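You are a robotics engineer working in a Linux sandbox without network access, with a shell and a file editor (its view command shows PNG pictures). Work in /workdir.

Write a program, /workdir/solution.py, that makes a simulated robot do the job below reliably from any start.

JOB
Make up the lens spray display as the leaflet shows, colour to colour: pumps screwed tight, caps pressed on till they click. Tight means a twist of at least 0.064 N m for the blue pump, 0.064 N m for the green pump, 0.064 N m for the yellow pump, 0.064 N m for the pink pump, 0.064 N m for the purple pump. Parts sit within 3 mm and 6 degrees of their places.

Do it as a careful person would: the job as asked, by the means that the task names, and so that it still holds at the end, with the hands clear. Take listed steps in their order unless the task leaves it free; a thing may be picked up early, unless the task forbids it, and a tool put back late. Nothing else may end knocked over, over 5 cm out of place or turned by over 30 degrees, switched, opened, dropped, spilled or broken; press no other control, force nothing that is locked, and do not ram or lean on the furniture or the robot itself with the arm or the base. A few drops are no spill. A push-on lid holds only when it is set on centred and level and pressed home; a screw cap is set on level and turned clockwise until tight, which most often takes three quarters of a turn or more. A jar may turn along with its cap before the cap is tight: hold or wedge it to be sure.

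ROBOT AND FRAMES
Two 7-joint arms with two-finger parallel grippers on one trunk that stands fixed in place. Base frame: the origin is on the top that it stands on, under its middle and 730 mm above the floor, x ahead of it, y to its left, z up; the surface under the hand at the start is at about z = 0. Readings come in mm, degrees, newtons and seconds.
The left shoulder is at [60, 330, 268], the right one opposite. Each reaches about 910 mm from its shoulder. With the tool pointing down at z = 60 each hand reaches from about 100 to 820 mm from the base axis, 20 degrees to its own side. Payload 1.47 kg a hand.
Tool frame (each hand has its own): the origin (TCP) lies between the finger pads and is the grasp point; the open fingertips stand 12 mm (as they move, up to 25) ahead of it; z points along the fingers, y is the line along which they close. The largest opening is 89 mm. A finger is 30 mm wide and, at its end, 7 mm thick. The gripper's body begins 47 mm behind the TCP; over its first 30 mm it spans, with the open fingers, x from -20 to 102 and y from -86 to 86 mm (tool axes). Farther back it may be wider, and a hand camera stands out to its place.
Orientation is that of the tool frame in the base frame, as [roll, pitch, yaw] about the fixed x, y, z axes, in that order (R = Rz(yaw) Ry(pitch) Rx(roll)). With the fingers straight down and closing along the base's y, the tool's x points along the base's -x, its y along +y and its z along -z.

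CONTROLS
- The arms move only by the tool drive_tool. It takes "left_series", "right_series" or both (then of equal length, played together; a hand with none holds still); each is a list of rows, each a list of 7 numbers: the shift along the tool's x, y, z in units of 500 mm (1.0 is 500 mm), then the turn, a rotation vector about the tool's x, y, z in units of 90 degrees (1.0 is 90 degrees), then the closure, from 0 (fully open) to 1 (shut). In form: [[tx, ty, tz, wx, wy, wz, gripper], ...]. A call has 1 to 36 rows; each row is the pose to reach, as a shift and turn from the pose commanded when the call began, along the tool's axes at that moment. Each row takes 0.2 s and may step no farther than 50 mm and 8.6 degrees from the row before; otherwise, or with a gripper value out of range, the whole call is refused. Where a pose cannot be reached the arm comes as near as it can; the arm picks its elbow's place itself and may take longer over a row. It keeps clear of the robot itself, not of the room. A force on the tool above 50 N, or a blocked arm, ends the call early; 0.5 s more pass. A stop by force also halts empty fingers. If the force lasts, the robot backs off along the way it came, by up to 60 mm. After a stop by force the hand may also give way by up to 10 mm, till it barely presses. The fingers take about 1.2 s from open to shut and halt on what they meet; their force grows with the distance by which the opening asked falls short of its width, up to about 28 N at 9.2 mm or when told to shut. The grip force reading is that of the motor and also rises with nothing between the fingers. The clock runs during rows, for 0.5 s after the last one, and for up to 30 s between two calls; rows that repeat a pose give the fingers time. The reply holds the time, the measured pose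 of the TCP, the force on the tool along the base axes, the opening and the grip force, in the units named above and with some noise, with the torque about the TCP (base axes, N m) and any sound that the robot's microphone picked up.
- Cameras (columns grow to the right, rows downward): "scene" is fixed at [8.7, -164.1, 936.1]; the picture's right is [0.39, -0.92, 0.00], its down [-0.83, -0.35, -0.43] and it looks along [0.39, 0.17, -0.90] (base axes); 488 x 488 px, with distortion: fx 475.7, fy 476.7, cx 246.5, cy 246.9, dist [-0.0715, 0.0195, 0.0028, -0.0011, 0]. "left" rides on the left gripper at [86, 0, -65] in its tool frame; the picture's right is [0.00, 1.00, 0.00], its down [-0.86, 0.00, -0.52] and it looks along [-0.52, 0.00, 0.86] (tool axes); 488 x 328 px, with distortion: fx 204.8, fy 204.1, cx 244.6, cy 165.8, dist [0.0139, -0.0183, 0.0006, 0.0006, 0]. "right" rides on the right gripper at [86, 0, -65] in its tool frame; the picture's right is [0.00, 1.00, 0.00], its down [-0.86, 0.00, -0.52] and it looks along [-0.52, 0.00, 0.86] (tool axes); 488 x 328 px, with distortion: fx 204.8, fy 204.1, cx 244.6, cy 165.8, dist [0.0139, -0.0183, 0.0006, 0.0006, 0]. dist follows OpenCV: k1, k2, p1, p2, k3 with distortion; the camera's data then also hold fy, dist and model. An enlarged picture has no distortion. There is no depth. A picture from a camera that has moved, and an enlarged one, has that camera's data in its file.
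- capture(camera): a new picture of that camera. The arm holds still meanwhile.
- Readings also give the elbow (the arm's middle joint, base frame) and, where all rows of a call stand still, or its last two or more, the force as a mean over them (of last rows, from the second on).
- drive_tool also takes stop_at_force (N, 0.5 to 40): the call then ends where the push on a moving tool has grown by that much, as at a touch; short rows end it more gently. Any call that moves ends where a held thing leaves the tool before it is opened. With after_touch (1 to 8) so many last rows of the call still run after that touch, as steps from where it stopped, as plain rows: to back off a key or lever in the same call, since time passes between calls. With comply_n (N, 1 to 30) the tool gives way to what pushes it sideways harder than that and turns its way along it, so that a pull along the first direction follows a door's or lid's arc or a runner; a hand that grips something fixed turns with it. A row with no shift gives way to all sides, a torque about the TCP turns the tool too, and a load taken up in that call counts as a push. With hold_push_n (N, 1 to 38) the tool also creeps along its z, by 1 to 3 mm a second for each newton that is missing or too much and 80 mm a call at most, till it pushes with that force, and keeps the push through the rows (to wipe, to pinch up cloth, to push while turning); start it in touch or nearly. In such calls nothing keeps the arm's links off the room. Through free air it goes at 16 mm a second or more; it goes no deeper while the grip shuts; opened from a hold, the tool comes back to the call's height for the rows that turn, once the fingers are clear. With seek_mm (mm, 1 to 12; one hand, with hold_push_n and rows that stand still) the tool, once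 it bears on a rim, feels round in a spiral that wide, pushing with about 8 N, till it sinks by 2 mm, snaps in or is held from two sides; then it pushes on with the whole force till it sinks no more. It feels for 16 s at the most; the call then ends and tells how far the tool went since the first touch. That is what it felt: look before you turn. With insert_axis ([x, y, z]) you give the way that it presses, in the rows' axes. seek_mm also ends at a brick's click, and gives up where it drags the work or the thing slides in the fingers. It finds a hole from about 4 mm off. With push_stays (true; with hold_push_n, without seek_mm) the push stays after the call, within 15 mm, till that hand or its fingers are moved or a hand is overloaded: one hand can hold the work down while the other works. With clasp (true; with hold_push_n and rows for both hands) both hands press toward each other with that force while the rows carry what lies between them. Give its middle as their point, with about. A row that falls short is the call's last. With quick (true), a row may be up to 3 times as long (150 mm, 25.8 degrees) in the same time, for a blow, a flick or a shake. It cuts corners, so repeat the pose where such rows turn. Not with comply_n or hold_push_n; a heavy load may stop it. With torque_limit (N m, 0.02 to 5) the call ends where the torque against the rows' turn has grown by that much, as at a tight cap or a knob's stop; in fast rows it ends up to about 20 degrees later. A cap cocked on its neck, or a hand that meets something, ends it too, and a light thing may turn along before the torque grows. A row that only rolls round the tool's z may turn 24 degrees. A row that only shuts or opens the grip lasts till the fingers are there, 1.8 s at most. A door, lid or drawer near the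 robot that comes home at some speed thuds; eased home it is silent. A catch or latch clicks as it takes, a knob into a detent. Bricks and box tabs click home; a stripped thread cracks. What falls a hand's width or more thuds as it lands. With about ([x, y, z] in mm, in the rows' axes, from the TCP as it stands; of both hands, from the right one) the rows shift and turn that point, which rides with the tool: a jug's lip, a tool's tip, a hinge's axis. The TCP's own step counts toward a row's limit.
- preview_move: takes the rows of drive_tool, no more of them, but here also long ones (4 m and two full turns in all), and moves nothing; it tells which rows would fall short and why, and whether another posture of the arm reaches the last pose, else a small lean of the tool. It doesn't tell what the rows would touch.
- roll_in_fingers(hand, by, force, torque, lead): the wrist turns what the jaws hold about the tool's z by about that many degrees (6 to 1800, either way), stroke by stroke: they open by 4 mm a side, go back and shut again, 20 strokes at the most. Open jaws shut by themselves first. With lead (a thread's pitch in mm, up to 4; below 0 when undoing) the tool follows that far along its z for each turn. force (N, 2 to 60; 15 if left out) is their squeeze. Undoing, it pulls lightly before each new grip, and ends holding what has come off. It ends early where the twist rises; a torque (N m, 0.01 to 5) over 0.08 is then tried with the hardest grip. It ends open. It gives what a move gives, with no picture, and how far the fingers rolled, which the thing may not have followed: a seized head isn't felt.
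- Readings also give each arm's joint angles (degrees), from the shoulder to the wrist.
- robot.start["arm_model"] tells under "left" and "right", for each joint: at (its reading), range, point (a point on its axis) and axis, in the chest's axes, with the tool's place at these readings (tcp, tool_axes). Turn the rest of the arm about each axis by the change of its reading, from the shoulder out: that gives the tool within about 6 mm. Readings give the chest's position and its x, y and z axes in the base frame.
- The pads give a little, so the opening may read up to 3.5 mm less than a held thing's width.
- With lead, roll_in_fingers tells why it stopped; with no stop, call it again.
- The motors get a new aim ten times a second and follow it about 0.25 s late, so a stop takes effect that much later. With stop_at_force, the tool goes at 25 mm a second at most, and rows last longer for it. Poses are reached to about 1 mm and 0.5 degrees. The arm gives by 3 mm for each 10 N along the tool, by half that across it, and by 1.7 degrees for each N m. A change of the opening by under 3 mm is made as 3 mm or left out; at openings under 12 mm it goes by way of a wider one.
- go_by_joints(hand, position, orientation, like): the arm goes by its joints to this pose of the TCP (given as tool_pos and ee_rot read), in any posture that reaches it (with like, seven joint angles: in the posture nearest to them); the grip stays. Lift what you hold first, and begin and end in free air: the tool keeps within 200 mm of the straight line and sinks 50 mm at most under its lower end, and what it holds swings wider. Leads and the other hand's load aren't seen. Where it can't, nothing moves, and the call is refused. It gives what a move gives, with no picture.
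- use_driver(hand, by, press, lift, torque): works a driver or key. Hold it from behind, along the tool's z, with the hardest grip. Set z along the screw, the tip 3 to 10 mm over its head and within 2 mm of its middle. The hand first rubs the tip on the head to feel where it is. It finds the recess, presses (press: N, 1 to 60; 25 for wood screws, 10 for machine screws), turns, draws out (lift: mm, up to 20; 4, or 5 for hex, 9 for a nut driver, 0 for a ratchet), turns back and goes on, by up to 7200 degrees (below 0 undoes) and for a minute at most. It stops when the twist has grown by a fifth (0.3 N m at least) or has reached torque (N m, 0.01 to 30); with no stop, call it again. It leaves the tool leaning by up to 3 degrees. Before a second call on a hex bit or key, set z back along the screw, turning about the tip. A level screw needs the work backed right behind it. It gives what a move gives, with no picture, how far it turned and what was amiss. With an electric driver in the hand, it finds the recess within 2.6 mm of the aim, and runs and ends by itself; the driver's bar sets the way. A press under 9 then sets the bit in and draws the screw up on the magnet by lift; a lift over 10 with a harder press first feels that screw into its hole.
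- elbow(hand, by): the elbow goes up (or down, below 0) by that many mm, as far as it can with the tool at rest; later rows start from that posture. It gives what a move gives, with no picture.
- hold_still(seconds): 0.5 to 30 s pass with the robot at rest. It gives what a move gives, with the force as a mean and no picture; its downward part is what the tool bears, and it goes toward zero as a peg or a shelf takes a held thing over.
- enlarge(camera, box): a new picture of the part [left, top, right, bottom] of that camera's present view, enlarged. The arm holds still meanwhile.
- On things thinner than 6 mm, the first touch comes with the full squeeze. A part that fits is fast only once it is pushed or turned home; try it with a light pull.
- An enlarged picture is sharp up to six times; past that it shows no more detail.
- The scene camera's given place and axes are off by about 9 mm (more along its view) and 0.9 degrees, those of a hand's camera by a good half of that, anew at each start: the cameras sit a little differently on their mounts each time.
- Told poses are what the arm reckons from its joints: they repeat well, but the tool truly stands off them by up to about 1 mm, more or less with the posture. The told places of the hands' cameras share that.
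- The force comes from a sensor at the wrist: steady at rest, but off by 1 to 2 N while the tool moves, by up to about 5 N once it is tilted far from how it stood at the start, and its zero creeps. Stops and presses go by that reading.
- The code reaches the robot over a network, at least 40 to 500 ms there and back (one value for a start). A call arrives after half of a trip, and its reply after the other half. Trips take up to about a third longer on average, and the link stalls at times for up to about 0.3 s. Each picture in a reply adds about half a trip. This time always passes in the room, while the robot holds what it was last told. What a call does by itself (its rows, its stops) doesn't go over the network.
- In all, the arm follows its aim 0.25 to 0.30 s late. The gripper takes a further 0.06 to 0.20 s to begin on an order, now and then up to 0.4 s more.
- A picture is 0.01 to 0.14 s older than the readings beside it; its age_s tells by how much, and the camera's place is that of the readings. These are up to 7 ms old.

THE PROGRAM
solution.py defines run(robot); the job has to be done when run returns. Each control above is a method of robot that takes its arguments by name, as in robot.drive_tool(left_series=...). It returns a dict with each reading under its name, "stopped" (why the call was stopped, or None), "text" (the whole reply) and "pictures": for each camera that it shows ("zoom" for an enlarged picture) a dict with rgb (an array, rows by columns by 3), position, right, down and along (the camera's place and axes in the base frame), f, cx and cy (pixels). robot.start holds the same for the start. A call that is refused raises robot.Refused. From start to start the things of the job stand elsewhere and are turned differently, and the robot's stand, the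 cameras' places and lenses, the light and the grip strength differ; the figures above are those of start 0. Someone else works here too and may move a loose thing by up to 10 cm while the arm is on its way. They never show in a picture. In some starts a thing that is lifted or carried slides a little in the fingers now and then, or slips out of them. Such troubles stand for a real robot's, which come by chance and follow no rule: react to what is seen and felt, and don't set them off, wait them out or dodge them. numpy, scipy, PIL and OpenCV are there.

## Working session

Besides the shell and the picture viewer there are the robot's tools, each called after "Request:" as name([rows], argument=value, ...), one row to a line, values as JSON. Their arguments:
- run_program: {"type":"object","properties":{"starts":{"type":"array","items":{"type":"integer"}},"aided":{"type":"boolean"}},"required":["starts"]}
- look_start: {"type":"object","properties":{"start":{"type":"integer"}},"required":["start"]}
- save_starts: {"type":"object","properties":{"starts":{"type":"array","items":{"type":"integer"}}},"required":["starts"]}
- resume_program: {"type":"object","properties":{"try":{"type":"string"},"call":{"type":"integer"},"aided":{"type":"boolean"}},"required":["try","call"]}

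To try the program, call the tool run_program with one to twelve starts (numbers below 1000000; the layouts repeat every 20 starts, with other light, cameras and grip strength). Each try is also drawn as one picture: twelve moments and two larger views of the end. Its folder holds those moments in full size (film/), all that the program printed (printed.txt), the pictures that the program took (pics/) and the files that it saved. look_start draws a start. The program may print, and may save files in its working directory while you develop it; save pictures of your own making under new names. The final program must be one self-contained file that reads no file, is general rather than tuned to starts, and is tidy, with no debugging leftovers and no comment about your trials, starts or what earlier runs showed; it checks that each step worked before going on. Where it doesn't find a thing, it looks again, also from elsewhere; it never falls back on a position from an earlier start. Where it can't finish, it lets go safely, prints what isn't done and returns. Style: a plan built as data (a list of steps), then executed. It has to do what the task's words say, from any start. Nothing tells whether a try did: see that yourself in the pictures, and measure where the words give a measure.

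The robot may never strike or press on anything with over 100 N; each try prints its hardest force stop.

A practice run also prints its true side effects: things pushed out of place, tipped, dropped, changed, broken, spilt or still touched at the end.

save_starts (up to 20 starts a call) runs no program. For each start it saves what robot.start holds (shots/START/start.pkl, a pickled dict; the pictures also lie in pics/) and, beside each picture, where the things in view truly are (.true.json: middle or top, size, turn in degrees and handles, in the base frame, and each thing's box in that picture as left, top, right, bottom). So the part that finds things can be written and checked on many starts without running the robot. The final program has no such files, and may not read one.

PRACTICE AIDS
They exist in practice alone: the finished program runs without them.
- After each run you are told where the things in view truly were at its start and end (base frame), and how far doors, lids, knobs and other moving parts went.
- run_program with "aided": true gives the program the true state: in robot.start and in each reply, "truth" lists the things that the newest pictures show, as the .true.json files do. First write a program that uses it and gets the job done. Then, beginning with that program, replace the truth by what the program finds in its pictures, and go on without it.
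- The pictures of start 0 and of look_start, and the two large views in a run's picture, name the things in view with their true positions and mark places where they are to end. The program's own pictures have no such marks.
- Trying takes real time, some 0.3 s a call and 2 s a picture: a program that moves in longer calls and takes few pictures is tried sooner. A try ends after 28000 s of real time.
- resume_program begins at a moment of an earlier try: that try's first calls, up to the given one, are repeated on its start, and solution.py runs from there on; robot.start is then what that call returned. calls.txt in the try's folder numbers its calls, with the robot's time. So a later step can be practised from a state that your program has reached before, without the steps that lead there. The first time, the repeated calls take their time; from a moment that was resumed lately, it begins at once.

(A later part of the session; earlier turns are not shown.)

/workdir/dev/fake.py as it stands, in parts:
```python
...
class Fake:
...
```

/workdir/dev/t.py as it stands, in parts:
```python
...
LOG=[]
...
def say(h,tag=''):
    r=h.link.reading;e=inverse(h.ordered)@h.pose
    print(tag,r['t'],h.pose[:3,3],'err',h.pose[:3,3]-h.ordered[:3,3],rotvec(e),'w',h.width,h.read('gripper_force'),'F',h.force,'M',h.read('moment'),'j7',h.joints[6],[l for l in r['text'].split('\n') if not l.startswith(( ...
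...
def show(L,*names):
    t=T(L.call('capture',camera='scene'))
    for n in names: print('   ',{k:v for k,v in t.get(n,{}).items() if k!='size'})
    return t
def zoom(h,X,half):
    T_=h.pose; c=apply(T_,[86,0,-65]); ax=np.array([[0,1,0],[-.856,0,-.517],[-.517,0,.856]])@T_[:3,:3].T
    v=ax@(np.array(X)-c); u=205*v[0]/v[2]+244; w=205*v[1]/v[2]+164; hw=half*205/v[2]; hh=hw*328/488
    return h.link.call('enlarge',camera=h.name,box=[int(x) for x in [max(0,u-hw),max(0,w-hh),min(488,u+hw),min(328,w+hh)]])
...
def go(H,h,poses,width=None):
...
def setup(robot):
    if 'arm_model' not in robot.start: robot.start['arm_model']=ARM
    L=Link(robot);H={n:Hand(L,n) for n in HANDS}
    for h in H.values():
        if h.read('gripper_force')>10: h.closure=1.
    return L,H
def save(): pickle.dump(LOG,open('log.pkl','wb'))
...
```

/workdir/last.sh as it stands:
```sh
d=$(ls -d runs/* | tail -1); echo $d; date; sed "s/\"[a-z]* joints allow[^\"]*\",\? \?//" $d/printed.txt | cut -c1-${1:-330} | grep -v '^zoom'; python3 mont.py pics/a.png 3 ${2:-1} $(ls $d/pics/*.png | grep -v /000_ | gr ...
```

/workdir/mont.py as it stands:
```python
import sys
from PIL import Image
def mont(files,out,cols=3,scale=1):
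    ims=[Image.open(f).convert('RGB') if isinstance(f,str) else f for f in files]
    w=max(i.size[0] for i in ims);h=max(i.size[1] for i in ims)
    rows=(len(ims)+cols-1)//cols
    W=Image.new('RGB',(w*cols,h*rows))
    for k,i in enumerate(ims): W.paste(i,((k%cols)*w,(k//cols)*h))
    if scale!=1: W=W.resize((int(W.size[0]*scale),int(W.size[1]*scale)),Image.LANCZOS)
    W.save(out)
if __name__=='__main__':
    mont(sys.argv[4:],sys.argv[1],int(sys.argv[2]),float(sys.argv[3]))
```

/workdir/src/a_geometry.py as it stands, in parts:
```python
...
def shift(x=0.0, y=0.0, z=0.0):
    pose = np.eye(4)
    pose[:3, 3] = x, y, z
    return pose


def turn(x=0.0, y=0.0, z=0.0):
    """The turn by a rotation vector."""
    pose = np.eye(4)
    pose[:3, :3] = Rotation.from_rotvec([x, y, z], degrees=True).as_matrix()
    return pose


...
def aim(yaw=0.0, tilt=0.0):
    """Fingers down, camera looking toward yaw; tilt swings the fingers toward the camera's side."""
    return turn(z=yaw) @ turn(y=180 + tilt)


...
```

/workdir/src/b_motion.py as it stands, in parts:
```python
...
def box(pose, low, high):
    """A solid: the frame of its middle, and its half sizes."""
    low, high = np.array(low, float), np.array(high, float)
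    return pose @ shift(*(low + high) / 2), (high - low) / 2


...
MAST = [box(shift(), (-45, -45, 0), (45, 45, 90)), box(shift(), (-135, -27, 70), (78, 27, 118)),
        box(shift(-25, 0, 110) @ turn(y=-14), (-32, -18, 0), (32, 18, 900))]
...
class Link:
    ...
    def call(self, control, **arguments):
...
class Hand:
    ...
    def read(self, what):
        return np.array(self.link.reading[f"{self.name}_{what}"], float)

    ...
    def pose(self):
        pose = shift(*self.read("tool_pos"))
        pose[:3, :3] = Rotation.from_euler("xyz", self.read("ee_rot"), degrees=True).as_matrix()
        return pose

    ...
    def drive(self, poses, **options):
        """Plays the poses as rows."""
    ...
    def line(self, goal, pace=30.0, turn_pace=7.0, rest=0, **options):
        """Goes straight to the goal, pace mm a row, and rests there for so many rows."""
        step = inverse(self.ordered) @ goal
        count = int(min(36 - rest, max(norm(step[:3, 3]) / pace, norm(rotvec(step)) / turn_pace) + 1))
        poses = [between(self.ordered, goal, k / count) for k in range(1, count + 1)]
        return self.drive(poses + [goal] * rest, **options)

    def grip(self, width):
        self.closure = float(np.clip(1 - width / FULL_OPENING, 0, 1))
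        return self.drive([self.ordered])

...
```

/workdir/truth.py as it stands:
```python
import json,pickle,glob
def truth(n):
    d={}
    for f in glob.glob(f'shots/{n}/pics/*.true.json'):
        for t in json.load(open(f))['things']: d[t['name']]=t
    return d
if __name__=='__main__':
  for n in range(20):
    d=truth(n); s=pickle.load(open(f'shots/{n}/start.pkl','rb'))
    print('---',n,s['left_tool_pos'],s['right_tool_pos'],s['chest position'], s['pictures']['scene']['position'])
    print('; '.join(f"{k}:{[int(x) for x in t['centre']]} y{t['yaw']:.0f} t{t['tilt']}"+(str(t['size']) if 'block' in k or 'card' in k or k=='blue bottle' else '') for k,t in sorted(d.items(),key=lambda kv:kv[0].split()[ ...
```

```bash
cd /workdir; sh last.sh 330 | sed 's/err.*w / w /'
```

```text
runs/020_start2
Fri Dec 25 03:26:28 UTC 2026
up 80.5 [318.3  20.  115.1]  w 33.6 0.1 F [-0.1  0.   0. ] M [ 0.01 -0.02  0.  ] j7 -126.8 []
back 82.8 [318.1  20.2 114.8]  w 33.6 0.0 F [ 0.1 -0.1  0.3] M [0.01 0.01 0.  ] j7 -159.7 []
grip 84.3 [318.1  20.2 114.9]  w 23.2 25.9 F [ 0.2 -0.1  0.6] M [0.01 0.02 0.01] j7 -159.7 []
turn 30 86.0 [318.1  20.1 111.1]  w 22.4 25.8 F [ 0.4 -0.5  1.2] M [-0.03  0.04 -0.01] j7 -129.9 []
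turn 60 87.7 [318.2  20.3 110.6]  w 22.4 26.6 F [0.1 0.2 3. ] M [0.08 0.   0.  ] j7 -100.2 []
turn 90 89.4 [317.6  20.1 110.4]  w 22.4 25.8 F [0.2 1.2 3.1] M [0.13 0.06 0.01] j7 -70.8 []
turn 120 91.0 [317.8  20.  110.1]  w 22.4 26.3 F [-0.4  1.2  3.3] M [0.11 0.1  0.02] j7 -40.6 []
turn 150 92.7 [317.6  20.5 109.8]  w 22.4 26.3 F [-0.9  1.4  4.9] M [0.1  0.16 0.02] j7 -10.6 []
turn 180 94.4 [317.5  20.6 109.5]  w 22.4 25.8 F [-0.7  2.1  4.6] M [0.08 0.1  0.02] j7 19.2 []
turn 210 96.1 [317.9  21.2 109.1]  w 22.4 26.0 F [0.7 2.3 2.3] M [ 0.23 -0.03  0.02] j7 49.2 []
turn 240 97.8 [318.5  21.3 108.8]  w 22.4 26.2 F [-0.1  2.1  4. ] M [0.15 0.05 0.01] j7 79.5 []
turn 270 99.5 [318.6  21.1 108.6]  w 22.4 25.9 F [0.7 2.4 2.4] M [ 0.2  -0.03  0.01] j7 109.4 []
turn 300 101.2 [318.6  20.3 108.4]  w 22.4 26.2 F [-0.1  1.5  5. ] M [0.1  0.04 0.01] j7 139.4 []
open 103.3 [318.5  20.  108.4]  w 31.6 0.1 F [ 0.3 -0.1  0.4] M [ 0.02  0.04 -0.01] j7 139.3 []
    {'name': 'green pump', 'centre': [319.0, 22.0, 71.0], 'yaw': -103.0, 'tilt': 0, 'foot_top_z': [30.0, 112.0]}
    {'name': 'green bottle', 'centre': [319.0, 22.0, 47.0], 'yaw': 180.0, 'tilt': 0, 'foot_top_z': [8.0, 85.0]}
    {'name': 'counter block', 'centre': [330.0, -28.0, 14.0], 'yaw': -90.0, 'tilt': 0, 'foot_top_z': [0.0, 28.0]}
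back 109.0 [317.7  19.7 106.4]  w 31.6 0.0 F [ 0.3 -0.2  0.3] M [0.03 0.03 0.02] j7 -159.4 []
grip 110.6 [318.5  19.6 106.4]  w 22.4 25.6 F [ 0.3 -0.3  0.5] M [0.06 0.07 0.01] j7 -159.6 []
turn 330 112.2 [317.7  20.6 105.8]  w 22.4 26.4 F [-1.3 -0.6  4.1] M [-0.04  0.13  0.01] j7 -129.5 []
turn 360 113.9 [317.6  21.  105.6]  w 22.4 26.0 F [-1.7  0.3  4.1] M [0.02 0.07 0.02] j7 -99.3 []
turn 390 115.6 [318.1  21.3 105.5]  w 22.4 25.6 F [-0.4  1.2  3.2] M [0.06 0.06 0.02] j7 -69.7 []
turn 420 117.3 [318.   21.3 105.2]  w 22.4 25.8 F [-0.6  1.5  3.7] M [0.12 0.09 0.01] j7 -39.6 []
turn 450 119.1 [317.9  21.7 104.8]  w 22.4 26.0 F [-1.   1.4  3.8] M [0.05 0.1  0.01] j7 -9.5 []
turn 480 120.8 [318.2  21.5 104.6]  w 22.4 25.6 F [-0.1  2.8  3.1] M [0.21 0.04 0.02] j7 20.2 []
turn 510 122.4 [319.   21.4 104.3]  w 22.4 26.1 F [0.4 2.4 3.1] M [0.21 0.04 0.01] j7 49.7 []
turn 540 124.1 [319.1  21.3 103.9]  w 22.4 26.2 F [0.2 1.2 3.9] M [0.18 0.1  0.01] j7 80.2 []
turn 570 125.8 [319.1  21.1 103.7]  w 22.4 26.0 F [1.2 0.9 3.5] M [ 0.11 -0.1   0.  ] j7 110.4 []
turn 600 127.5 [318.7  20.8 103.4]  w 22.4 26.1 F [-0.5  0.9  4. ] M [ 0.15 -0.03  0.01] j7 140.3 []
open 129.4 [318.7  20.6 103.4]  w 31.6 0.1 F [ 0.1 -0.1  0.2] M [0.02 0.   0.  ] j7 140.3 []
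    {'name': 'green pump', 'centre': [318.0, 22.0, 69.0], 'yaw': -43.0, 'tilt': 0, 'foot_top_z': [28.0, 110.0]}
    {'name': 'green bottle', 'centre': [318.0, 22.0, 47.0], 'yaw': 179.0, 'tilt': 0, 'foot_top_z': [8.0, 85.0]}
    {'name': 'counter block', 'centre': [330.0, -28.0, 14.0], 'yaw': -90.0, 'tilt': 0, 'foot_top_z': [0.0, 28.0]}
back 134.8 [318.   20.1 101.4]  w 31.6 0.1 F [-0.2 -0.2  0.1] M [ 0.03 -0.04  0.  ] j7 -159.4 []
grip 136.6 [318.1  20.1 101.6]  w 22.4 25.9 F [-0.3  0.   0.5] M [ 0.05 -0.03  0.  ] j7 -159.2 []
turn 630 138.3 [317.8  20.7 101.2]  w 22.4 25.6 F [-1.3  0.7  4.2] M [0.   0.04 0.02] j7 -129.1 []
turn 660 140.1 [317.8  21.  100.8]  w 22.4 25.9 F [-2.   1.2  4.4] M [0.07 0.15 0.02] j7 -99.1 []
turn 690 141.8 [318.   21.3 100.6]  w 22.4 25.3 F [-0.2  2.8  3.6] M [ 0.19 -0.01  0.01] j7 -69.4 []
turn 720 143.5 [318.4  21.4 100.6]  w 22.4 26.0 F [0.1 3.4 3.2] M [0.19 0.05 0.01] j7 -39.8 []
turn 750 145.6 [318.6  21.6 100.4]  w 22.4 26.2 F [-0.4  1.9  4.2] M [0.12 0.07 0.04] j7 -9.8 []
turn 780 146.8 [318.4  20.5 100. ]  w the measured one']
more 148.2 [318.7  20.9  99.8]  w 22.7 26.4 F [-1.  -1.   4.5] M [-0.1   0.02  0.08] j7 -0.7 []
more 149.5 [318.6  21.2 100. ]  w 22.7 25.6 F [-0.9 -0.6  4.6] M [-0.11  0.04  0.21] j7 3.6 []
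open 151.4 [318.6  21.2  99.9]  w 31.9 0.2 F [0.  0.  0.3] M [-0.01 -0.01  0.  ] j7 3.5 []
    {'name': 'green pump', 'centre': [318.0, 22.0, 67.0], 'yaw': 164.0, 'tilt': 0, 'foot_top_z': [26.0, 108.0]}
    {'name': 'green bottle', 'centre': [318.0, 22.0, 47.0], 'yaw': 178.0, 'tilt': 0, 'foot_top_z': [8.0, 85.0]}
    {'name': 'counter block', 'centre': [330.0, -28.0, 14.0], 'yaw': -90.0, 'tilt': 0, 'foot_top_z': [0.0, 28.0]}
```

```bash
cd /workdir && tail -4 runs/020_start2/calls.txt; cat > dev/e3.py <<'EOF'
def run(robot):
  try:
    L,H=setup(robot);l,h=H['left'],H['right']
    t=lambda:show(L,'green pump','green bottle','counter block')
    h.line(shift(z=12)@h.ordered@turn(z=-60),rest=1);h.ordered=h.pose
    h.line(shift(z=105-h.pose[2,3])@h.ordered,rest=1);h.ordered=h.pose;say(h,'up')
    h.grip(0);say(h,'grip');t()
    for i in range(16):
        r=h.drive([h.ordered@turn(z=3)]*2,hold_push_n=12);say(h,f'{3*i+3}')
        if i%4==3: t()
    h.grip(32);say(h,'open');t()
    h.line(shift(z=100)@h.ordered)
    # card
    G=shift(330,-253,145)@aim(0)
    go(H,h,[shift(z=80)@G,G]);h.grip(30);zoom(h,[330,-253,160],120);h.line(G,rest=1);say(h,'at card');h.grip(0);say(h,'grip');show(L,'header card')
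    h.line(shift(z=140)@G);say(h,'lift');show(L,'header card');L.call('capture',camera='right')
    P=shift(357,-28,145+5)@aim(90)
    go(H,h,[shift(z=135)@P,P]);h.line(shift(z=35)@P,rest=1);show(L,'header card','counter block');L.call('capture',camera='right')
    h.line(shift(z=-3)@P,stop_at_force=3);say(h,'down');show(L,'header card','counter block');L.call('capture',camera='right')
  finally: save()
EOF
cat src/a_geometry.py src/b_motion.py dev/t.py dev/e3.py > solution.py; python3 dev/fake.py runs/016_start2/log.pkl 29 2>&1| grep -A12 Traceback; echo ok
```

```text
74 149.5 s drive_tool
75 151.4 s drive_tool
76 151.7 s capture
77 152.2 s enlarge
ok
```

Request:
resume_program(try="020_start2", call=75, aided=true)

```text
start 2: the program ran to its end; ended at 211 s after 43 calls; force stops 0; side effects: spray card is still touched; picture: runs/021_start2/film.png
truly, at the start (base frame, mm): counter block middle [330.0, -30.0, 14.0], turned -90.0 degrees; blue bottle middle [401.0, 178.0, 39.0], turned 44.0 degrees; green bottle middle [108.0, 142.0, 39.0], turned -178.0 degrees; yellow bottle middle [348.0, 221.0, 39.0], turned -76.0 degrees; pink bottle middle [445.0, 262.0, 39.0], turned 110.0 degrees; purple bottle middle [246.0, 195.0, 39.0], turned -147.0 degrees; header card middle [330.0, -253.0, 83.0], turned 0.0 degrees; blue pump middle [156.0, 211.0, 12.0], turned -24.0 degrees; blue cap middle [436.0, -311.0, 12.0], turned 51.0 degrees; green pump middle [171.0, -241.0, 12.0], turned 77.0 degrees; green cap middle [281.0, -195.0, 12.0], turned 25.0 degrees; yellow pump middle [234.0, -15.0, 12.0], turned 3.0 degrees; yellow cap middle [243.0, 59.0, 12.0], turned -6.0 degrees; pink pump middle [410.0, 94.0, 12.0], turned -69.0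 degrees; pink cap middle [154.0, -59.0, 12.0], turned 90.0 degrees; purple pump middle [106.0, -30.0, 12.0], turned -89.0 degrees
truly, at the end (base frame, mm): counter block middle [330.0, -28.0, 14.0], turned -90.0 degrees; blue bottle middle [401.0, 178.0, 39.0], turned 44.0 degrees; green bottle middle [318.0, 22.0, 47.0], turned 178.0 degrees; yellow bottle middle [348.0, 221.0, 39.0], turned -76.0 degrees; pink bottle middle [445.0, 262.0, 39.0], turned 110.0 degrees; purple bottle middle [246.0, 195.0, 39.0], turned -147.0 degrees; header card middle [357.0, -27.0, 88.0], turned 90.0 degrees; blue pump middle [156.0, 211.0, 12.0], turned -24.0 degrees; blue cap middle [436.0, -311.0, 12.0], turned 51.0 degrees; green pump middle [318.0, 22.0, 67.0], turned 164.0 degrees; green cap middle [281.0, -195.0, 12.0], turned 25.0 degrees; yellow pump middle [234.0, -15.0, 12.0], turned 3.0 degrees; yellow cap middle [243.0, 59.0, 12.0], turned -6.0 degrees; pink pump middle [410.0, 94.0, 12.0], turned -69.0 degrees; pink cap middle [154.0, -59.0, 12.0], turned 90.0 degrees; purple pump middle [106.0, -30.0, 12.0], turned -89.0 degrees
 'yaw': -90.0, 'tilt': 0, 'foot_top_z': [0.0, 28.0]}
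open 182.0 [318.8  22.6  99.4] err [-0.3 -0.2 -0.6] [-0.3   0.22 -0.5 ] w 31.6 0.0 F [-0.3 -0.2  0.4] M [ 0.03 -0.05 -0.01] j7 -8.8 []
    {'name': 'green pump', 'centre': [318.0, 22.0, 67.0], 'yaw': 164.0, 'tilt': 0, 'foot_top_z': [26.0, 108.0]}
    {'name': 'green bottle', 'centre': [318.0, 22.0, 47.0], 'yaw': 178.0, 'tilt': 0, 'foot_top_z': [8.0, 85.0]}
    {'name': 'counter block', 'centre': [330.0, -28.0, 14.0], 'yaw': -90.0, 'tilt': 0, 'foot_top_z': [0.0, 28.0]}
plan 28 2 0.0574948787689209 0.020064115524291992
   like [  40.42  -41.41  -20.75  150.41  -14.47   69.71 -150.33] got [ 0.68  0.01 -0.65 -0.21 -0.33  0.29  0.23]
swing 188.1 [ 330.  -253.2  225.3] err [ 0.  -0.2  0.3] [ 0.   0.2 -0.1] w 31.6 0.0 F [-0.1 -0.1  0.5] M [ 0.02 -0.01 -0.01] j7 -150.1 []
at card 191.9 [ 329.9 -252.8  145.1] err [-0.1  0.2  0.1] [ 0.   0.2 -0.1] w 28.8 0.0 F [ 0.  -0.4  0.3] M [ 0.05 -0.01  0.  ] j7 -150.0 []
grip 193.9 [ 329.8 -252.9  145.1] err [-0.2  0.1  0.1] [ 0.2  0.2 -0.1] w 2.8 22.5 F [-0.2 -1.2  0.2] M [ 0.01 -0.02 -0.02] j7 -149.8 []
    {'name': 'header card', 'centre': [330.0, -253.0, 83.0], 'yaw': 0.0, 'tilt': 0, 'foot_top_z': [3.0, 163.0]}
lift 196.3 [ 330.1 -253.1  284.9] err [ 0.1 -0.1 -0.1] [ 0.   0.2 -0.1] w 2.8 22.8 F [ 0.   0.  -0.1] M [ 0.   -0.01 -0.01] j7 -150.2 []
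    {'name': 'header card', 'centre': [330.0, -253.0, 223.0], 'yaw': 0.0, 'tilt': 0, 'foot_top_z': [143.0, 303.0]}
plan 21 2 0.019805431365966797 0.016641855239868164
   like [ 60.5  -10.91 -13.82 118.83  -2.73  71.79 137.77] got [-5.    0.11  4.52  0.07  0.93 -0.29 -0.97]
swing 204.1 [357.3 -27.7 285.4] err [0.3 0.3 0.4] [ 0.2 -0.2 -0.2] w 2.8 23.2 F [-0.2 -0.3  0. ] M [ 0.05 -0.04  0.  ] j7 136.8 []
    {'name': 'header card', 'centre': [357.0, -27.0, 123.0], 'yaw': 90.0, 'tilt': 0, 'foot_top_z': [42.0, 204.0]}
    {'name': 'counter block', 'centre': [330.0, -28.0, 14.0], 'yaw': -90.0, 'tilt': 0, 'foot_top_z': [0.0, 28.0]}
down 209.6 [357.  -28.  150.5] err [0. 0. 0.] [-0.  0.  0.] w 2.8 23.2 F [-0.6 -0.6  0.4] M [ 0.01 -0.04 -0.02] j7 135.7 ["stopped in row 2 (right hand): the force on the tool changed by as much as was asked; the commanded pose now lies on the row's line, as far along as the tool got"]
    {'name': 'header card', 'centre': [357.0, -28.0, 88.0], 'yaw': 90.0, 'tilt': 0, 'foot_top_z': [8.0, 169.0]}
    {'name': 'counter block', 'centre': [330.0, -28.0, 14.0], 'yaw': -90.0, 'tilt': 0, 'foot_top_z': [0.0, 28.0]}
```

```bash
cd /workdir; sh last.sh 330 | sed 's/err.*] w / w /'
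```

```text
runs/021_start2
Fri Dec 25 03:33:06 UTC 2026
up 155.6 [318.7  21.1 104.7]  w 31.9 0.1 F [-0.1 -0.1  0.3] M [ 0.01 -0.03  0.  ] j7 -56.5 []
grip 157.0 [318.7  21.1 104.8]  w 22.7 25.6 F [-0.1 -0.1  0.4] M [ 0.01 -0.04  0.  ] j7 -56.5 []
    {'name': 'green pump', 'centre': [318.0, 22.0, 67.0], 'yaw': 164.0, 'tilt': 0, 'foot_top_z': [26.0, 108.0]}
    {'name': 'green bottle', 'centre': [318.0, 22.0, 47.0], 'yaw': 178.0, 'tilt': 0, 'foot_top_z': [8.0, 85.0]}
    {'name': 'counter block', 'centre': [330.0, -28.0, 14.0], 'yaw': -90.0, 'tilt': 0, 'foot_top_z': [0.0, 28.0]}
3 158.9 [319.3  22.1 104.4]  w 22.7 26.2 F [-3.  -3.2 13.5] M [-0.11  0.09  0.19] j7 -54.0 []
6 160.2 [319.   22.4 104.1]  w 22.7 26.2 F [-1.6 -3.  11.4] M [-0.07  0.02  0.2 ] j7 -50.7 []
9 161.4 [318.8  22.4 103.8]  w 23.2 25.8 F [-2.5 -2.9 11.6] M [-0.09  0.08  0.18] j7 -47.3 []
12 162.7 [318.9  22.6 103.4]  w 22.7 25.7 F [-2.6 -3.1 11.9] M [-0.03  0.05  0.14] j7 -44.3 []
    {'name': 'green pump', 'centre': [319.0, 23.0, 67.0], 'yaw': 163.0, 'tilt': 1, 'foot_top_z': [26.0, 108.0]}
    {'name': 'green bottle', 'centre': [319.0, 22.0, 46.0], 'yaw': 178.0, 'tilt': 1, 'foot_top_z': [8.0, 85.0]}
    {'name': 'counter block', 'centre': [330.0, -28.0, 14.0], 'yaw': -90.0, 'tilt': 0, 'foot_top_z': [0.0, 28.0]}
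15 164.4 [318.9  22.3 102.9]  w 22.7 26.3 F [-2.  -1.9 10.8] M [-0.02  0.1   0.11] j7 -41.2 []
18 165.7 [319.1  22.5 102.5]  w 22.4 25.8 F [-1.8 -1.8 10.9] M [0.02 0.05 0.05] j7 -38.7 []
21 167.0 [318.9  22.6 102.3]  w 22.4 25.5 F [-2.3 -3.5 12.1] M [-0.04  0.09  0.15] j7 -35.1 []
24 168.4 [318.8  22.6 102.1]  w 22.4 25.7 F [-1.8 -2.4 11. ] M [0.04 0.04 0.22] j7 -32.2 []
    {'name': 'green pump', 'centre': [319.0, 22.0, 67.0], 'yaw': 163.0, 'tilt': 1, 'foot_top_z': [26.0, 108.0]}
    {'name': 'green bottle', 'centre': [319.0, 22.0, 46.0], 'yaw': 177.0, 'tilt': 1, 'foot_top_z': [8.0, 85.0]}
    {'name': 'counter block', 'centre': [330.0, -28.0, 14.0], 'yaw': -90.0, 'tilt': 0, 'foot_top_z': [0.0, 28.0]}
27 170.3 [318.7  22.5 101.9]  w 22.4 26.5 F [-2.3 -2.1 11.2] M [-0.01 -0.01  0.33] j7 -29.9 []
30 171.6 [318.7  22.6 101.4]  w 22.7 25.5 F [-1.8 -1.6 11. ] M [-0.03  0.02  0.27] j7 -26.7 []
33 172.9 [318.8  22.6 101. ]  w 22.7 26.1 F [-2.  -1.9 11.4] M [0.   0.   0.24] j7 -24.0 []
36 174.2 [318.8  22.8 100.5]  w 22.7 25.9 F [-2.4 -1.5 11.4] M [0.02 0.02 0.21] j7 -20.6 []
    {'name': 'green pump', 'centre': [319.0, 22.0, 67.0], 'yaw': 163.0, 'tilt': 0, 'foot_top_z': [26.0, 108.0]}
    {'name': 'green bottle', 'centre': [319.0, 22.0, 46.0], 'yaw': 177.0, 'tilt': 0, 'foot_top_z': [8.0, 85.0]}
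    {'name': 'counter block', 'centre': [330.0, -28.0, 14.0], 'yaw': -90.0, 'tilt': 0, 'foot_top_z': [0.0, 28.0]}
39 176.0 [319.1  22.8 100. ]  w 22.7 26.0 F [-2.5 -1.8 11.8] M [ 0.   -0.02  0.16] j7 -17.6 []
42 177.2 [319.2  23.   99.9]  w 22.7 25.6 F [-2.3 -1.4 11.3] M [0.01 0.04 0.14] j7 -14.1 []
45 178.5 [319.5  23.1  99.5]  w 22.7 25.5 F [-2.2 -1.3 11.3] M [0.04 0.   0.1 ] j7 -11.6 []
48 179.8 [319.   22.8  99.5]  w 22.7 26.2 F [-1.9 -2.9 11.9] M [-0.1  -0.02  0.2 ] j7 -8.8 []
    {'name': 'green pump', 'centre': [319.0, 22.0, 67.0], 'yaw': 163.0, 'tilt': 0, 'foot_top_z': [26.0, 108.0]}
    {'name': 'green bottle', 'centre': [319.0, 22.0, 46.0], 'yaw': 178.0, 'tilt': 0, 'foot_top_z': [8.0, 85.0]}
    {'name': 'counter block', 'centre': [330.0, -28.0, 14.0], 'yaw': -90.0, 'tilt': 0, 'foot_top_z': [0.0, 28.0]}
open 182.0 [318.8  22.6  99.4]  w 31.6 0.0 F [-0.3 -0.2  0.4] M [ 0.03 -0.05 -0.01] j7 -8.8 []
    {'name': 'green pump', 'centre': [318.0, 22.0, 67.0], 'yaw': 164.0, 'tilt': 0, 'foot_top_z': [26.0, 108.0]}
    {'name': 'green bottle', 'centre': [318.0, 22.0, 47.0], 'yaw': 178.0, 'tilt': 0, 'foot_top_z': [8.0, 85.0]}
    {'name': 'counter block', 'centre': [330.0, -28.0, 14.0], 'yaw': -90.0, 'tilt': 0, 'foot_top_z': [0.0, 28.0]}
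plan 28 2 0.0574948787689209 0.020064115524291992
   like [  40.42  -41.41  -20.75  150.41  -14.47   69.71 -150.33] got [ 0.68  0.01 -0.65 -0.21 -0.33  0.29  0.23]
swing 188.1 [ 330.  -253.2  225.3]  w 31.6 0.0 F [-0.1 -0.1  0.5] M [ 0.02 -0.01 -0.01] j7 -150.1 []
at card 191.9 [ 329.9 -252.8  145.1]  w 28.8 0.0 F [ 0.  -0.4  0.3] M [ 0.05 -0.01  0.  ] j7 -150.0 []
grip 193.9 [ 329.8 -252.9  145.1]  w 2.8 22.5 F [-0.2 -1.2  0.2] M [ 0.01 -0.02 -0.02] j7 -149.8 []
    {'name': 'header card', 'centre': [330.0, -253.0, 83.0], 'yaw': 0.0, 'tilt': 0, 'foot_top_z': [3.0, 163.0]}
lift 196.3 [ 330.1 -253.1  284.9]  w 2.8 22.8 F [ 0.   0.  -0.1] M [ 0.   -0.01 -0.01] j7 -150.2 []
    {'name': 'header card', 'centre': [330.0, -253.0, 223.0], 'yaw': 0.0, 'tilt': 0, 'foot_top_z': [143.0, 303.0]}
plan 21 2 0.019805431365966797 0.016641855239868164
   like [ 60.5  -10.91 -13.82 118.83  -2.73  71.79 137.77] got [-5.    0.11  4.52  0.07  0.93 -0.29 -0.97]
swing 204.1 [357.3 -27.7 285.4]  w 2.8 23.2 F [-0.2 -0.3  0. ] M [ 0.05 -0.04  0.  ] j7 136.8 []
    {'name': 'header card', 'centre': [357.0, -27.0, 123.0], 'yaw': 90.0, 'tilt': 0, 'foot_top_z': [42.0, 204.0]}
    {'name': 'counter block', 'centre': [330.0, -28.0, 14.0], 'yaw': -90.0, 'tilt': 0, 'foot_top_z': [0.0, 28.0]}
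down 209.6 [357.  -28.  150.5]  w 2.8 23.2 F [-0.6 -0.6  0.4] M [ 0.01 -0.04 -0.02] j7 135.7 ["stopped in row 2 (right hand): the force on the tool changed by as much as was asked; the commanded pose now lies on the row's line, as far along as the tool got"]
    {'name': 'header card', 'centre': [357.0, -28.0, 88.0], 'yaw': 90.0, 'tilt': 0, 'foot_top_z': [8.0, 169.0]}
    {'name': 'counter block', 'centre': [330.0, -28.0, 14.0], 'yaw': -90.0, 'tilt': 0, 'foot_top_z': [0.0, 28.0]}
```

View /workdir/pics/a.png

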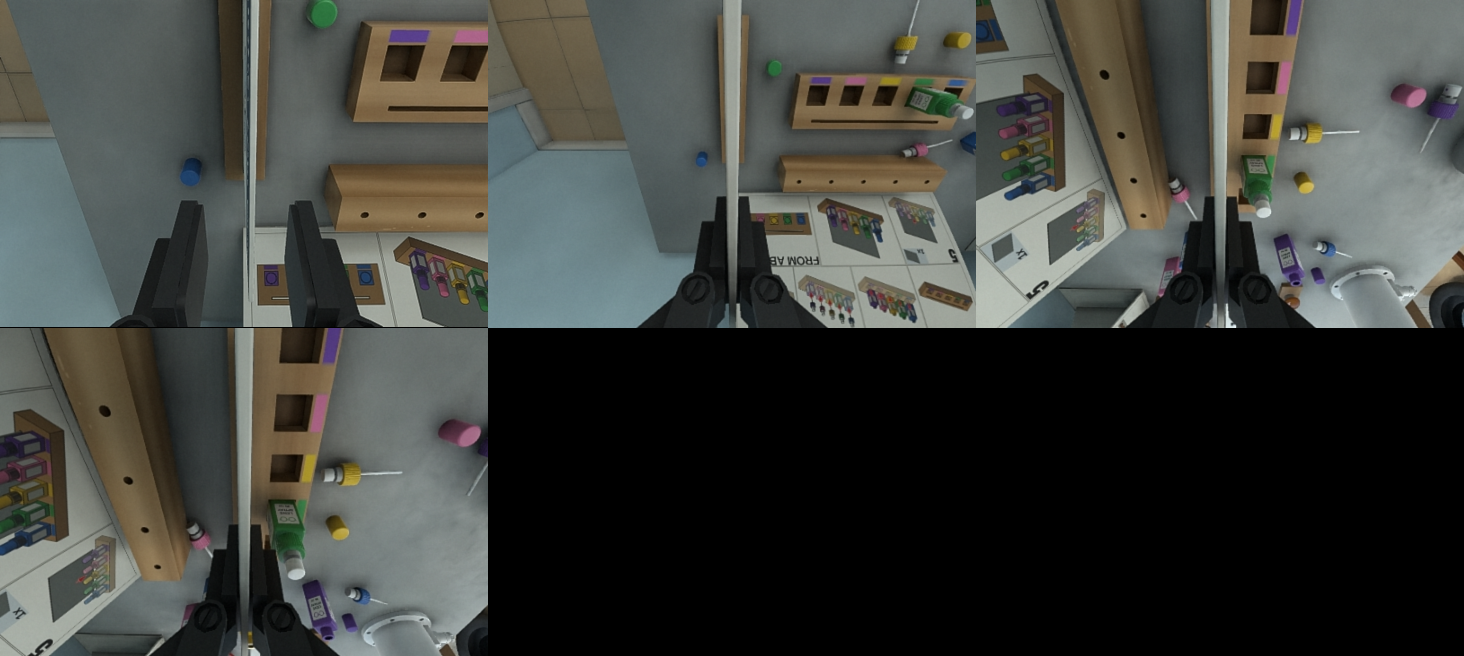

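```bash
cd /workdir && python3 - <<'EOF'
from truth import *
import numpy as np,cv2,pickle
im=np.full((900,1000,3),255,np.uint8)
P=lambda x,y:(int(500-y),int(780-x))
sizes=set()
for n in range(20):
    d=truth(n);s=pickle.load(open(f'shots/{n}/start.pkl','rb'))
    print(n,len(d),s['left_tool_pos'],s['right_tool_pos'],s['chest position'],[ (k,t['centre'],t['yaw']) for k,t in d.items() if 'pump' in k and t['tilt']<45][:2],d.get('counter block',{}).get('centre'),d.get('counter block',{}).get('yaw'),d.get('header card',{}).get('centre'),d.get('header card',{}).get('yaw'))
    for k,t in d.items():
        sizes.add((k.split()[-1],tuple(t['size']),t['foot_top_z'][0]))
        x,y,z=t['centre'];c={'bottle':(255,0,0),'pump':(0,150,0),'cap':(0,0,255)}.get(k.split()[-1])
        if c: cv2.circle(im,P(x,y),5 if z<45 else 8,c,-1 if z<45 else 2)
        else:
            a=np.radians(t['yaw']);L=t['size'][0]/2
            cv2.line(im,P(x-L*np.cos(a),y-L*np.sin(a)),P(x+L*np.cos(a),y+L*np.sin(a)),(0,140,220) if 'block' in k else (0,0,0),1)
for x,y,r in((0,0,45),(60,330,60),(60,-330,60)):cv2.circle(im,P(x,y),r,(99,99,99),2)
for x in range(0,800,100):cv2.putText(im,str(x),P(x,490),0,.5,(0,0,0))
for y in range(-400,500,100):cv2.putText(im,str(y),P(-100,y),0,.5,(0,0,0))
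cv2.imwrite('pics/a.png',im);print(sizes)
EOF
```

```text
0 16 [505.6, 56.5, 344.6] [494.5, -289.7, 253.6] [0.1, -0.1, 268.1] [('green pump', [547.0, -130.0, 49.0], 108.0)] [361.0, -54.0, 14.0] -88.0 [407.0, -317.0, 83.0] -1.0
1 16 [386.8, 58.8, 299.3] [429.4, -239.6, 244.6] [0.1, 0.1, 268.1] [] [380.0, 20.0, 14.0] -90.0 [363.0, -199.0, 83.0] -1.0
2 16 [438.7, 146.7, 272.5] [403.1, -227.2, 302.4] [0.1, 0.2, 267.9] [] [330.0, -30.0, 14.0] -90.0 [330.0, -253.0, 83.0] 0.0
3 16 [369.6, 128.8, 344.8] [413.4, -208.0, 287.3] [-0.1, -0.1, 267.8] [('pump holder', [455.0, 20.0, 28.0], -90.0)] [330.0, 20.0, 14.0] -90.0 [336.0, -229.0, 83.0] 5.0
4 16 [432.1, 165.9, 272.7] [406.5, -221.0, 277.6] [-0.1, 0.0, 268.2] [] [330.0, 20.0, 14.0] -90.0 [355.0, -241.0, 83.0] 31.0
5 16 [390.8, 247.0, 301.9] [380.0, -93.3, 347.4] [-0.0, -0.0, 268.0] [] [380.0, 20.0, 14.0] -90.0 [343.0, -235.0, 83.0] -31.0
6 16 [430.2, 170.4, 285.3] [417.7, -200.5, 302.8] [0.0, -0.1, 268.1] [] [287.0, 33.0, 14.0] -82.0 [315.0, -243.0, 83.0] 2.0
7 16 [389.4, 251.5, 302.9] [384.5, -73.2, 317.0] [-0.0, -0.2, 267.9] [] [348.0, -13.0, 14.0] -99.0 [355.0, -192.0, 83.0] 2.0
8 16 [418.7, 197.8, 274.1] [444.2, -129.8, 252.8] [0.1, -0.0, 267.9] [('blue pump', [479.0, 26.0, 49.0], -74.0)] [336.0, -18.0, 14.0] 80.0 [345.0, -217.0, 83.0] -2.0
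9 16 [365.6, 141.6, 352.9] [444.3, -129.3, 285.6] [-0.0, -0.0, 268.0] [] [337.0, 64.0, 14.0] -85.0 [426.0, -215.0, 83.0] -3.0
10 16 [493.9, 0.4, 259.9] [397.1, -376.9, 322.3] [-0.2, 0.1, 268.1] [] [360.0, -66.0, 14.0] -89.0 [379.0, -350.0, 83.0] 1.0
11 16 [429.4, 285.2, 248.3] [549.8, -330.3, 247.6] [-0.0, 0.1, 268.0] [] [300.0, 57.0, 14.0] -91.0 [336.0, -217.0, 83.0] 0.0
12 16 [366.9, 136.3, 305.3] [362.7, -147.5, 330.0] [-0.0, 0.1, 268.1] [] [413.0, -85.0, 14.0] -89.0 [272.0, -308.0, 83.0] -3.0
13 16 [426.4, 179.9, 284.2] [362.1, -149.6, 328.5] [0.0, 0.1, 267.9] [] [402.0, 15.0, 14.0] -93.0 [396.0, -205.0, 83.0] -18.0
14 16 [386.9, 59.7, 339.5] [401.9, -230.0, 303.1] [-0.2, -0.1, 267.9] [] [395.0, -73.0, 14.0] -91.0 [334.0, -247.0, 83.0] 4.0
15 16 [388.7, 48.0, 311.6] [496.3, -438.7, 287.4] [-0.1, 0.1, 267.8] [('yellow pump', [536.0, -126.0, 49.0], 57.0)] [384.0, -121.0, 14.0] -88.0 [437.0, -303.0, 83.0] 0.0
16 16 [379.1, 100.7, 349.2] [399.7, -232.9, 311.5] [-0.1, 0.0, 268.0] [] [331.0, 2.0, 14.0] -91.0 [399.0, -230.0, 83.0] -9.0
17 16 [461.5, -35.4, 223.5] [430.3, -474.9, 260.3] [-0.1, 0.1, 268.0] [] [376.0, -64.0, 14.0] -90.0 [380.0, -303.0, 83.0] 0.0
18 16 [429.4, 173.8, 280.1] [419.0, -196.4, 293.2] [-0.0, -0.0, 268.2] [('pink pump', [505.0, 130.0, 49.0], -90.0)] [389.0, 43.0, 14.0] -75.0 [285.0, -221.0, 83.0] -31.0
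19 16 [451.0, 103.9, 259.9] [347.7, -179.8, 347.2] [0.1, -0.2, 267.9] [] [346.0, -41.0, 14.0] -96.0 [460.0, -254.0, 83.0] -5.0
{('holder', (220.0, 40.0, 20.0), 0.0), ('cap', (20.0, 20.0, 24.0), 0.0), ('block', (260.0, 80.0, 28.0), 0.0), ('holder', (270.0, 44.0, 56.0), 0.0), ('pump', (23.0, 23.0, 82.0), 8.0), ('pump', (23.0, 23.0, 82.0), -5.0), ('bottle', (28.0, 28.0, 77.0), 0.0), ('leaflet', (420.0, 193.0, 265.0), 0.0), ('pump', (23.0, 23.0, 82.0), 7.0), ('pump', (23.0, 23.0, 82.0), -3.0), ('card', (200.0, 3.0, 160.0), 3.0), ('pump', (23.0, 23.0, 82.0), 0.0)}
```

View /workdir/pics/a.png

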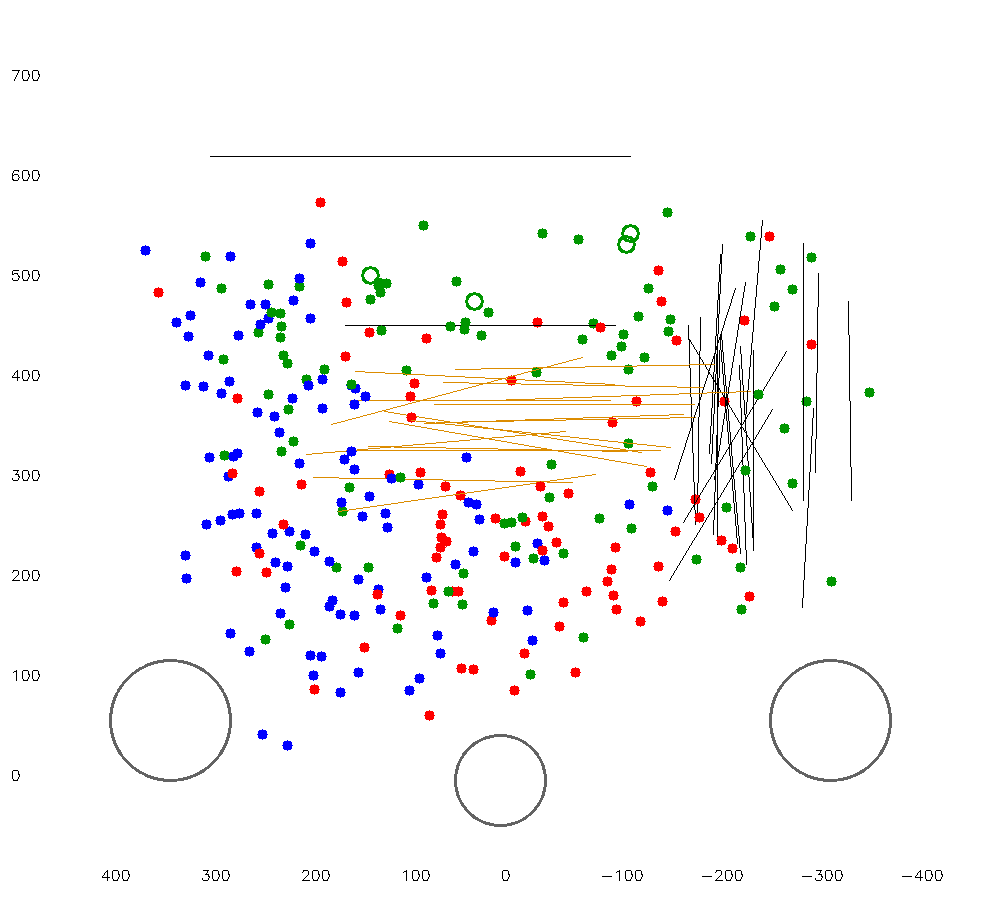

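```bash
cd /workdir && python3 - <<'EOF'
from truth import *
for n in range(20):
    for k,t in truth(n).items():
        if 'pump' in k and t['tilt'] not in(90,): print(n,k,t['centre'],t['yaw'],t['tilt'],t['foot_top_z'])
EOF
cat > dev/e4.py <<'EOF'
def station(x,y,z,yaw,tilt): return shift(x,y,z)@aim(yaw,tilt)@shift(-86,0,65)
def run(robot):
  try:
    global SOL
    SOL=MAST+[box(shift(),(100,-600,0),(900,900,170)),box(shift(),(520,-600,0),(900,900,215)),box(shift(),(590,-600,0),(900,900,275))]
    L,H=setup(robot);l,r=H['left'],H['right']
    def view(h,*s,zoom_=True):
        go(H,h,[station(*s)])
        L.call('capture',camera=h.name)
        for b in ([0,0,298,200],[190,0,488,200]): L.call('enlarge',camera=h.name,box=b)
    def fingers(h):
        L.call('enlarge',camera=h.name,box=[110,140,380,321]);h.grip(28);L.call('enlarge',camera=h.name,box=[160,170,330,284]);h.grip(89)
    view(r,330,-400,400,90,10)
    view(l,480,130,420,-15,22);view(l,330,60,370,-70,22);view(l,190,130,370,25,22);fingers(l);view(l,330,400,400,-90,10)
    L.call('capture',camera='scene')
    view(r,190,-130,370,-25,22);fingers(r);view(r,330,-90,370,70,22);view(r,480,-170,420,15,22)
  finally:
    LOG.insert(0,('start',{},robot.start));save()
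EOF
cat src/a_geometry.py src/b_motion.py dev/t.py dev/e4.py > solution.py
cat > dev/fakeall.py <<'EOF'
import pickle,sys,io,contextlib
sys.path.insert(0,'dev')
from fake import Fake
g={};exec(open('solution.py').read(),g);g['save']=lambda:0
for n in range(20):
    f=Fake(g,pickle.load(open(f'shots/{n}/start.pkl','rb')));o=io.StringIO()
    try:
        with contextlib.redirect_stdout(o): g['run'](f)
        print(n,'ok',round(f.r['t']),[l.split()[1:3] for l in o.getvalue().split('\n') if l.startswith('plan')])
    except Exception as e: print(n,repr(e),o.getvalue().count('plan'))
EOF
python3 dev/fakeall.py
```

```text
0 green pump [547.0, -130.0, 49.0] 108.0 3 [7.0, 91.0]
3 pump holder [455.0, 20.0, 28.0] -90.0 0 [0.0, 56.0]
8 blue pump [479.0, 26.0, 49.0] -74.0 4 [7.0, 91.0]
15 yellow pump [536.0, -126.0, 49.0] 57.0 0 [8.0, 90.0]
18 pink pump [505.0, 130.0, 49.0] -90.0 0 [8.0, 90.0]
0 ok 40 [['21', '2'], ['10', '2'], ['16', '2'], ['21', '2'], ['21', '2'], ['21', '2'], ['21', '2'], ['10', '2']]
1 ok 40 [['21', '2'], ['9', '2'], ['16', '2'], ['21', '2'], ['21', '2'], ['21', '2'], ['21', '2'], ['10', '2']]
2 ok 40 [['21', '2'], ['9', '2'], ['16', '2'], ['21', '2'], ['21', '2'], ['21', '2'], ['21', '2'], ['10', '2']]
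3 ok 40 [['21', '2'], ['9', '2'], ['16', '2'], ['21', '2'], ['21', '2'], ['21', '2'], ['21', '2'], ['10', '2']]
4 ok 40 [['21', '2'], ['9', '2'], ['16', '2'], ['21', '2'], ['21', '2'], ['21', '2'], ['21', '2'], ['10', '2']]
5 ok 41 [['21', '2'], ['10', '2'], ['16', '2'], ['21', '2'], ['21', '2'], ['21', '2'], ['21', '2'], ['10', '2']]
6 ok 40 [['21', '2'], ['9', '2'], ['16', '2'], ['21', '2'], ['21', '2'], ['21', '2'], ['21', '2'], ['10', '2']]
7 ok 41 [['21', '2'], ['10', '2'], ['16', '2'], ['21', '2'], ['21', '2'], ['21', '2'], ['21', '2'], ['10', '2']]
8 ok 41 [['21', '2'], ['9', '2'], ['16', '2'], ['21', '2'], ['21', '2'], ['21', '2'], ['21', '2'], ['10', '2']]
9 ok 41 [['21', '2'], ['9', '2'], ['16', '2'], ['21', '2'], ['21', '2'], ['21', '2'], ['21', '2'], ['10', '2']]
10 ok 37 [['21', '2'], ['10', '2'], ['16', '2'], ['21', '2'], ['21', '2'], ['21', '2'], ['21', '2'], ['10', '2']]
11 ok 43 [['21', '4'], ['10', '2'], ['16', '2'], ['21', '2'], ['21', '2'], ['21', '2'], ['21', '2'], ['10', '2']]
12 ok 40 [['21', '2'], ['9', '2'], ['16', '2'], ['21', '2'], ['21', '2'], ['21', '2'], ['21', '2'], ['10', '2']]
13 ok 40 [['21', '2'], ['9', '2'], ['16', '2'], ['21', '2'], ['21', '2'], ['21', '2'], ['21', '2'], ['10', '2']]
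14 ok 40 [['21', '2'], ['9', '2'], ['16', '2'], ['21', '2'], ['21', '2'], ['21', '2'], ['21', '2'], ['10', '2']]
15 ok 38 [['21', '2'], ['10', '2'], ['16', '2'], ['21', '2'], ['21', '2'], ['21', '2'], ['21', '2'], ['10', '2']]
16 ok 40 [['21', '2'], ['9', '2'], ['16', '2'], ['21', '2'], ['21', '2'], ['21', '2'], ['21', '2'], ['10', '2']]
17 ok 38 [['21', '2'], ['10', '2'], ['16', '2'], ['21', '2'], ['21', '2'], ['21', '2'], ['21', '2'], ['10', '2']]
18 ok 40 [['21', '2'], ['9', '2'], ['16', '2'], ['21', '2'], ['21', '2'], ['21', '2'], ['21', '2'], ['10', '2']]
19 ok 40 [['21', '2'], ['10', '2'], ['16', '2'], ['21', '2'], ['21', '2'], ['21', '2'], ['21', '2'], ['10', '2']]
```

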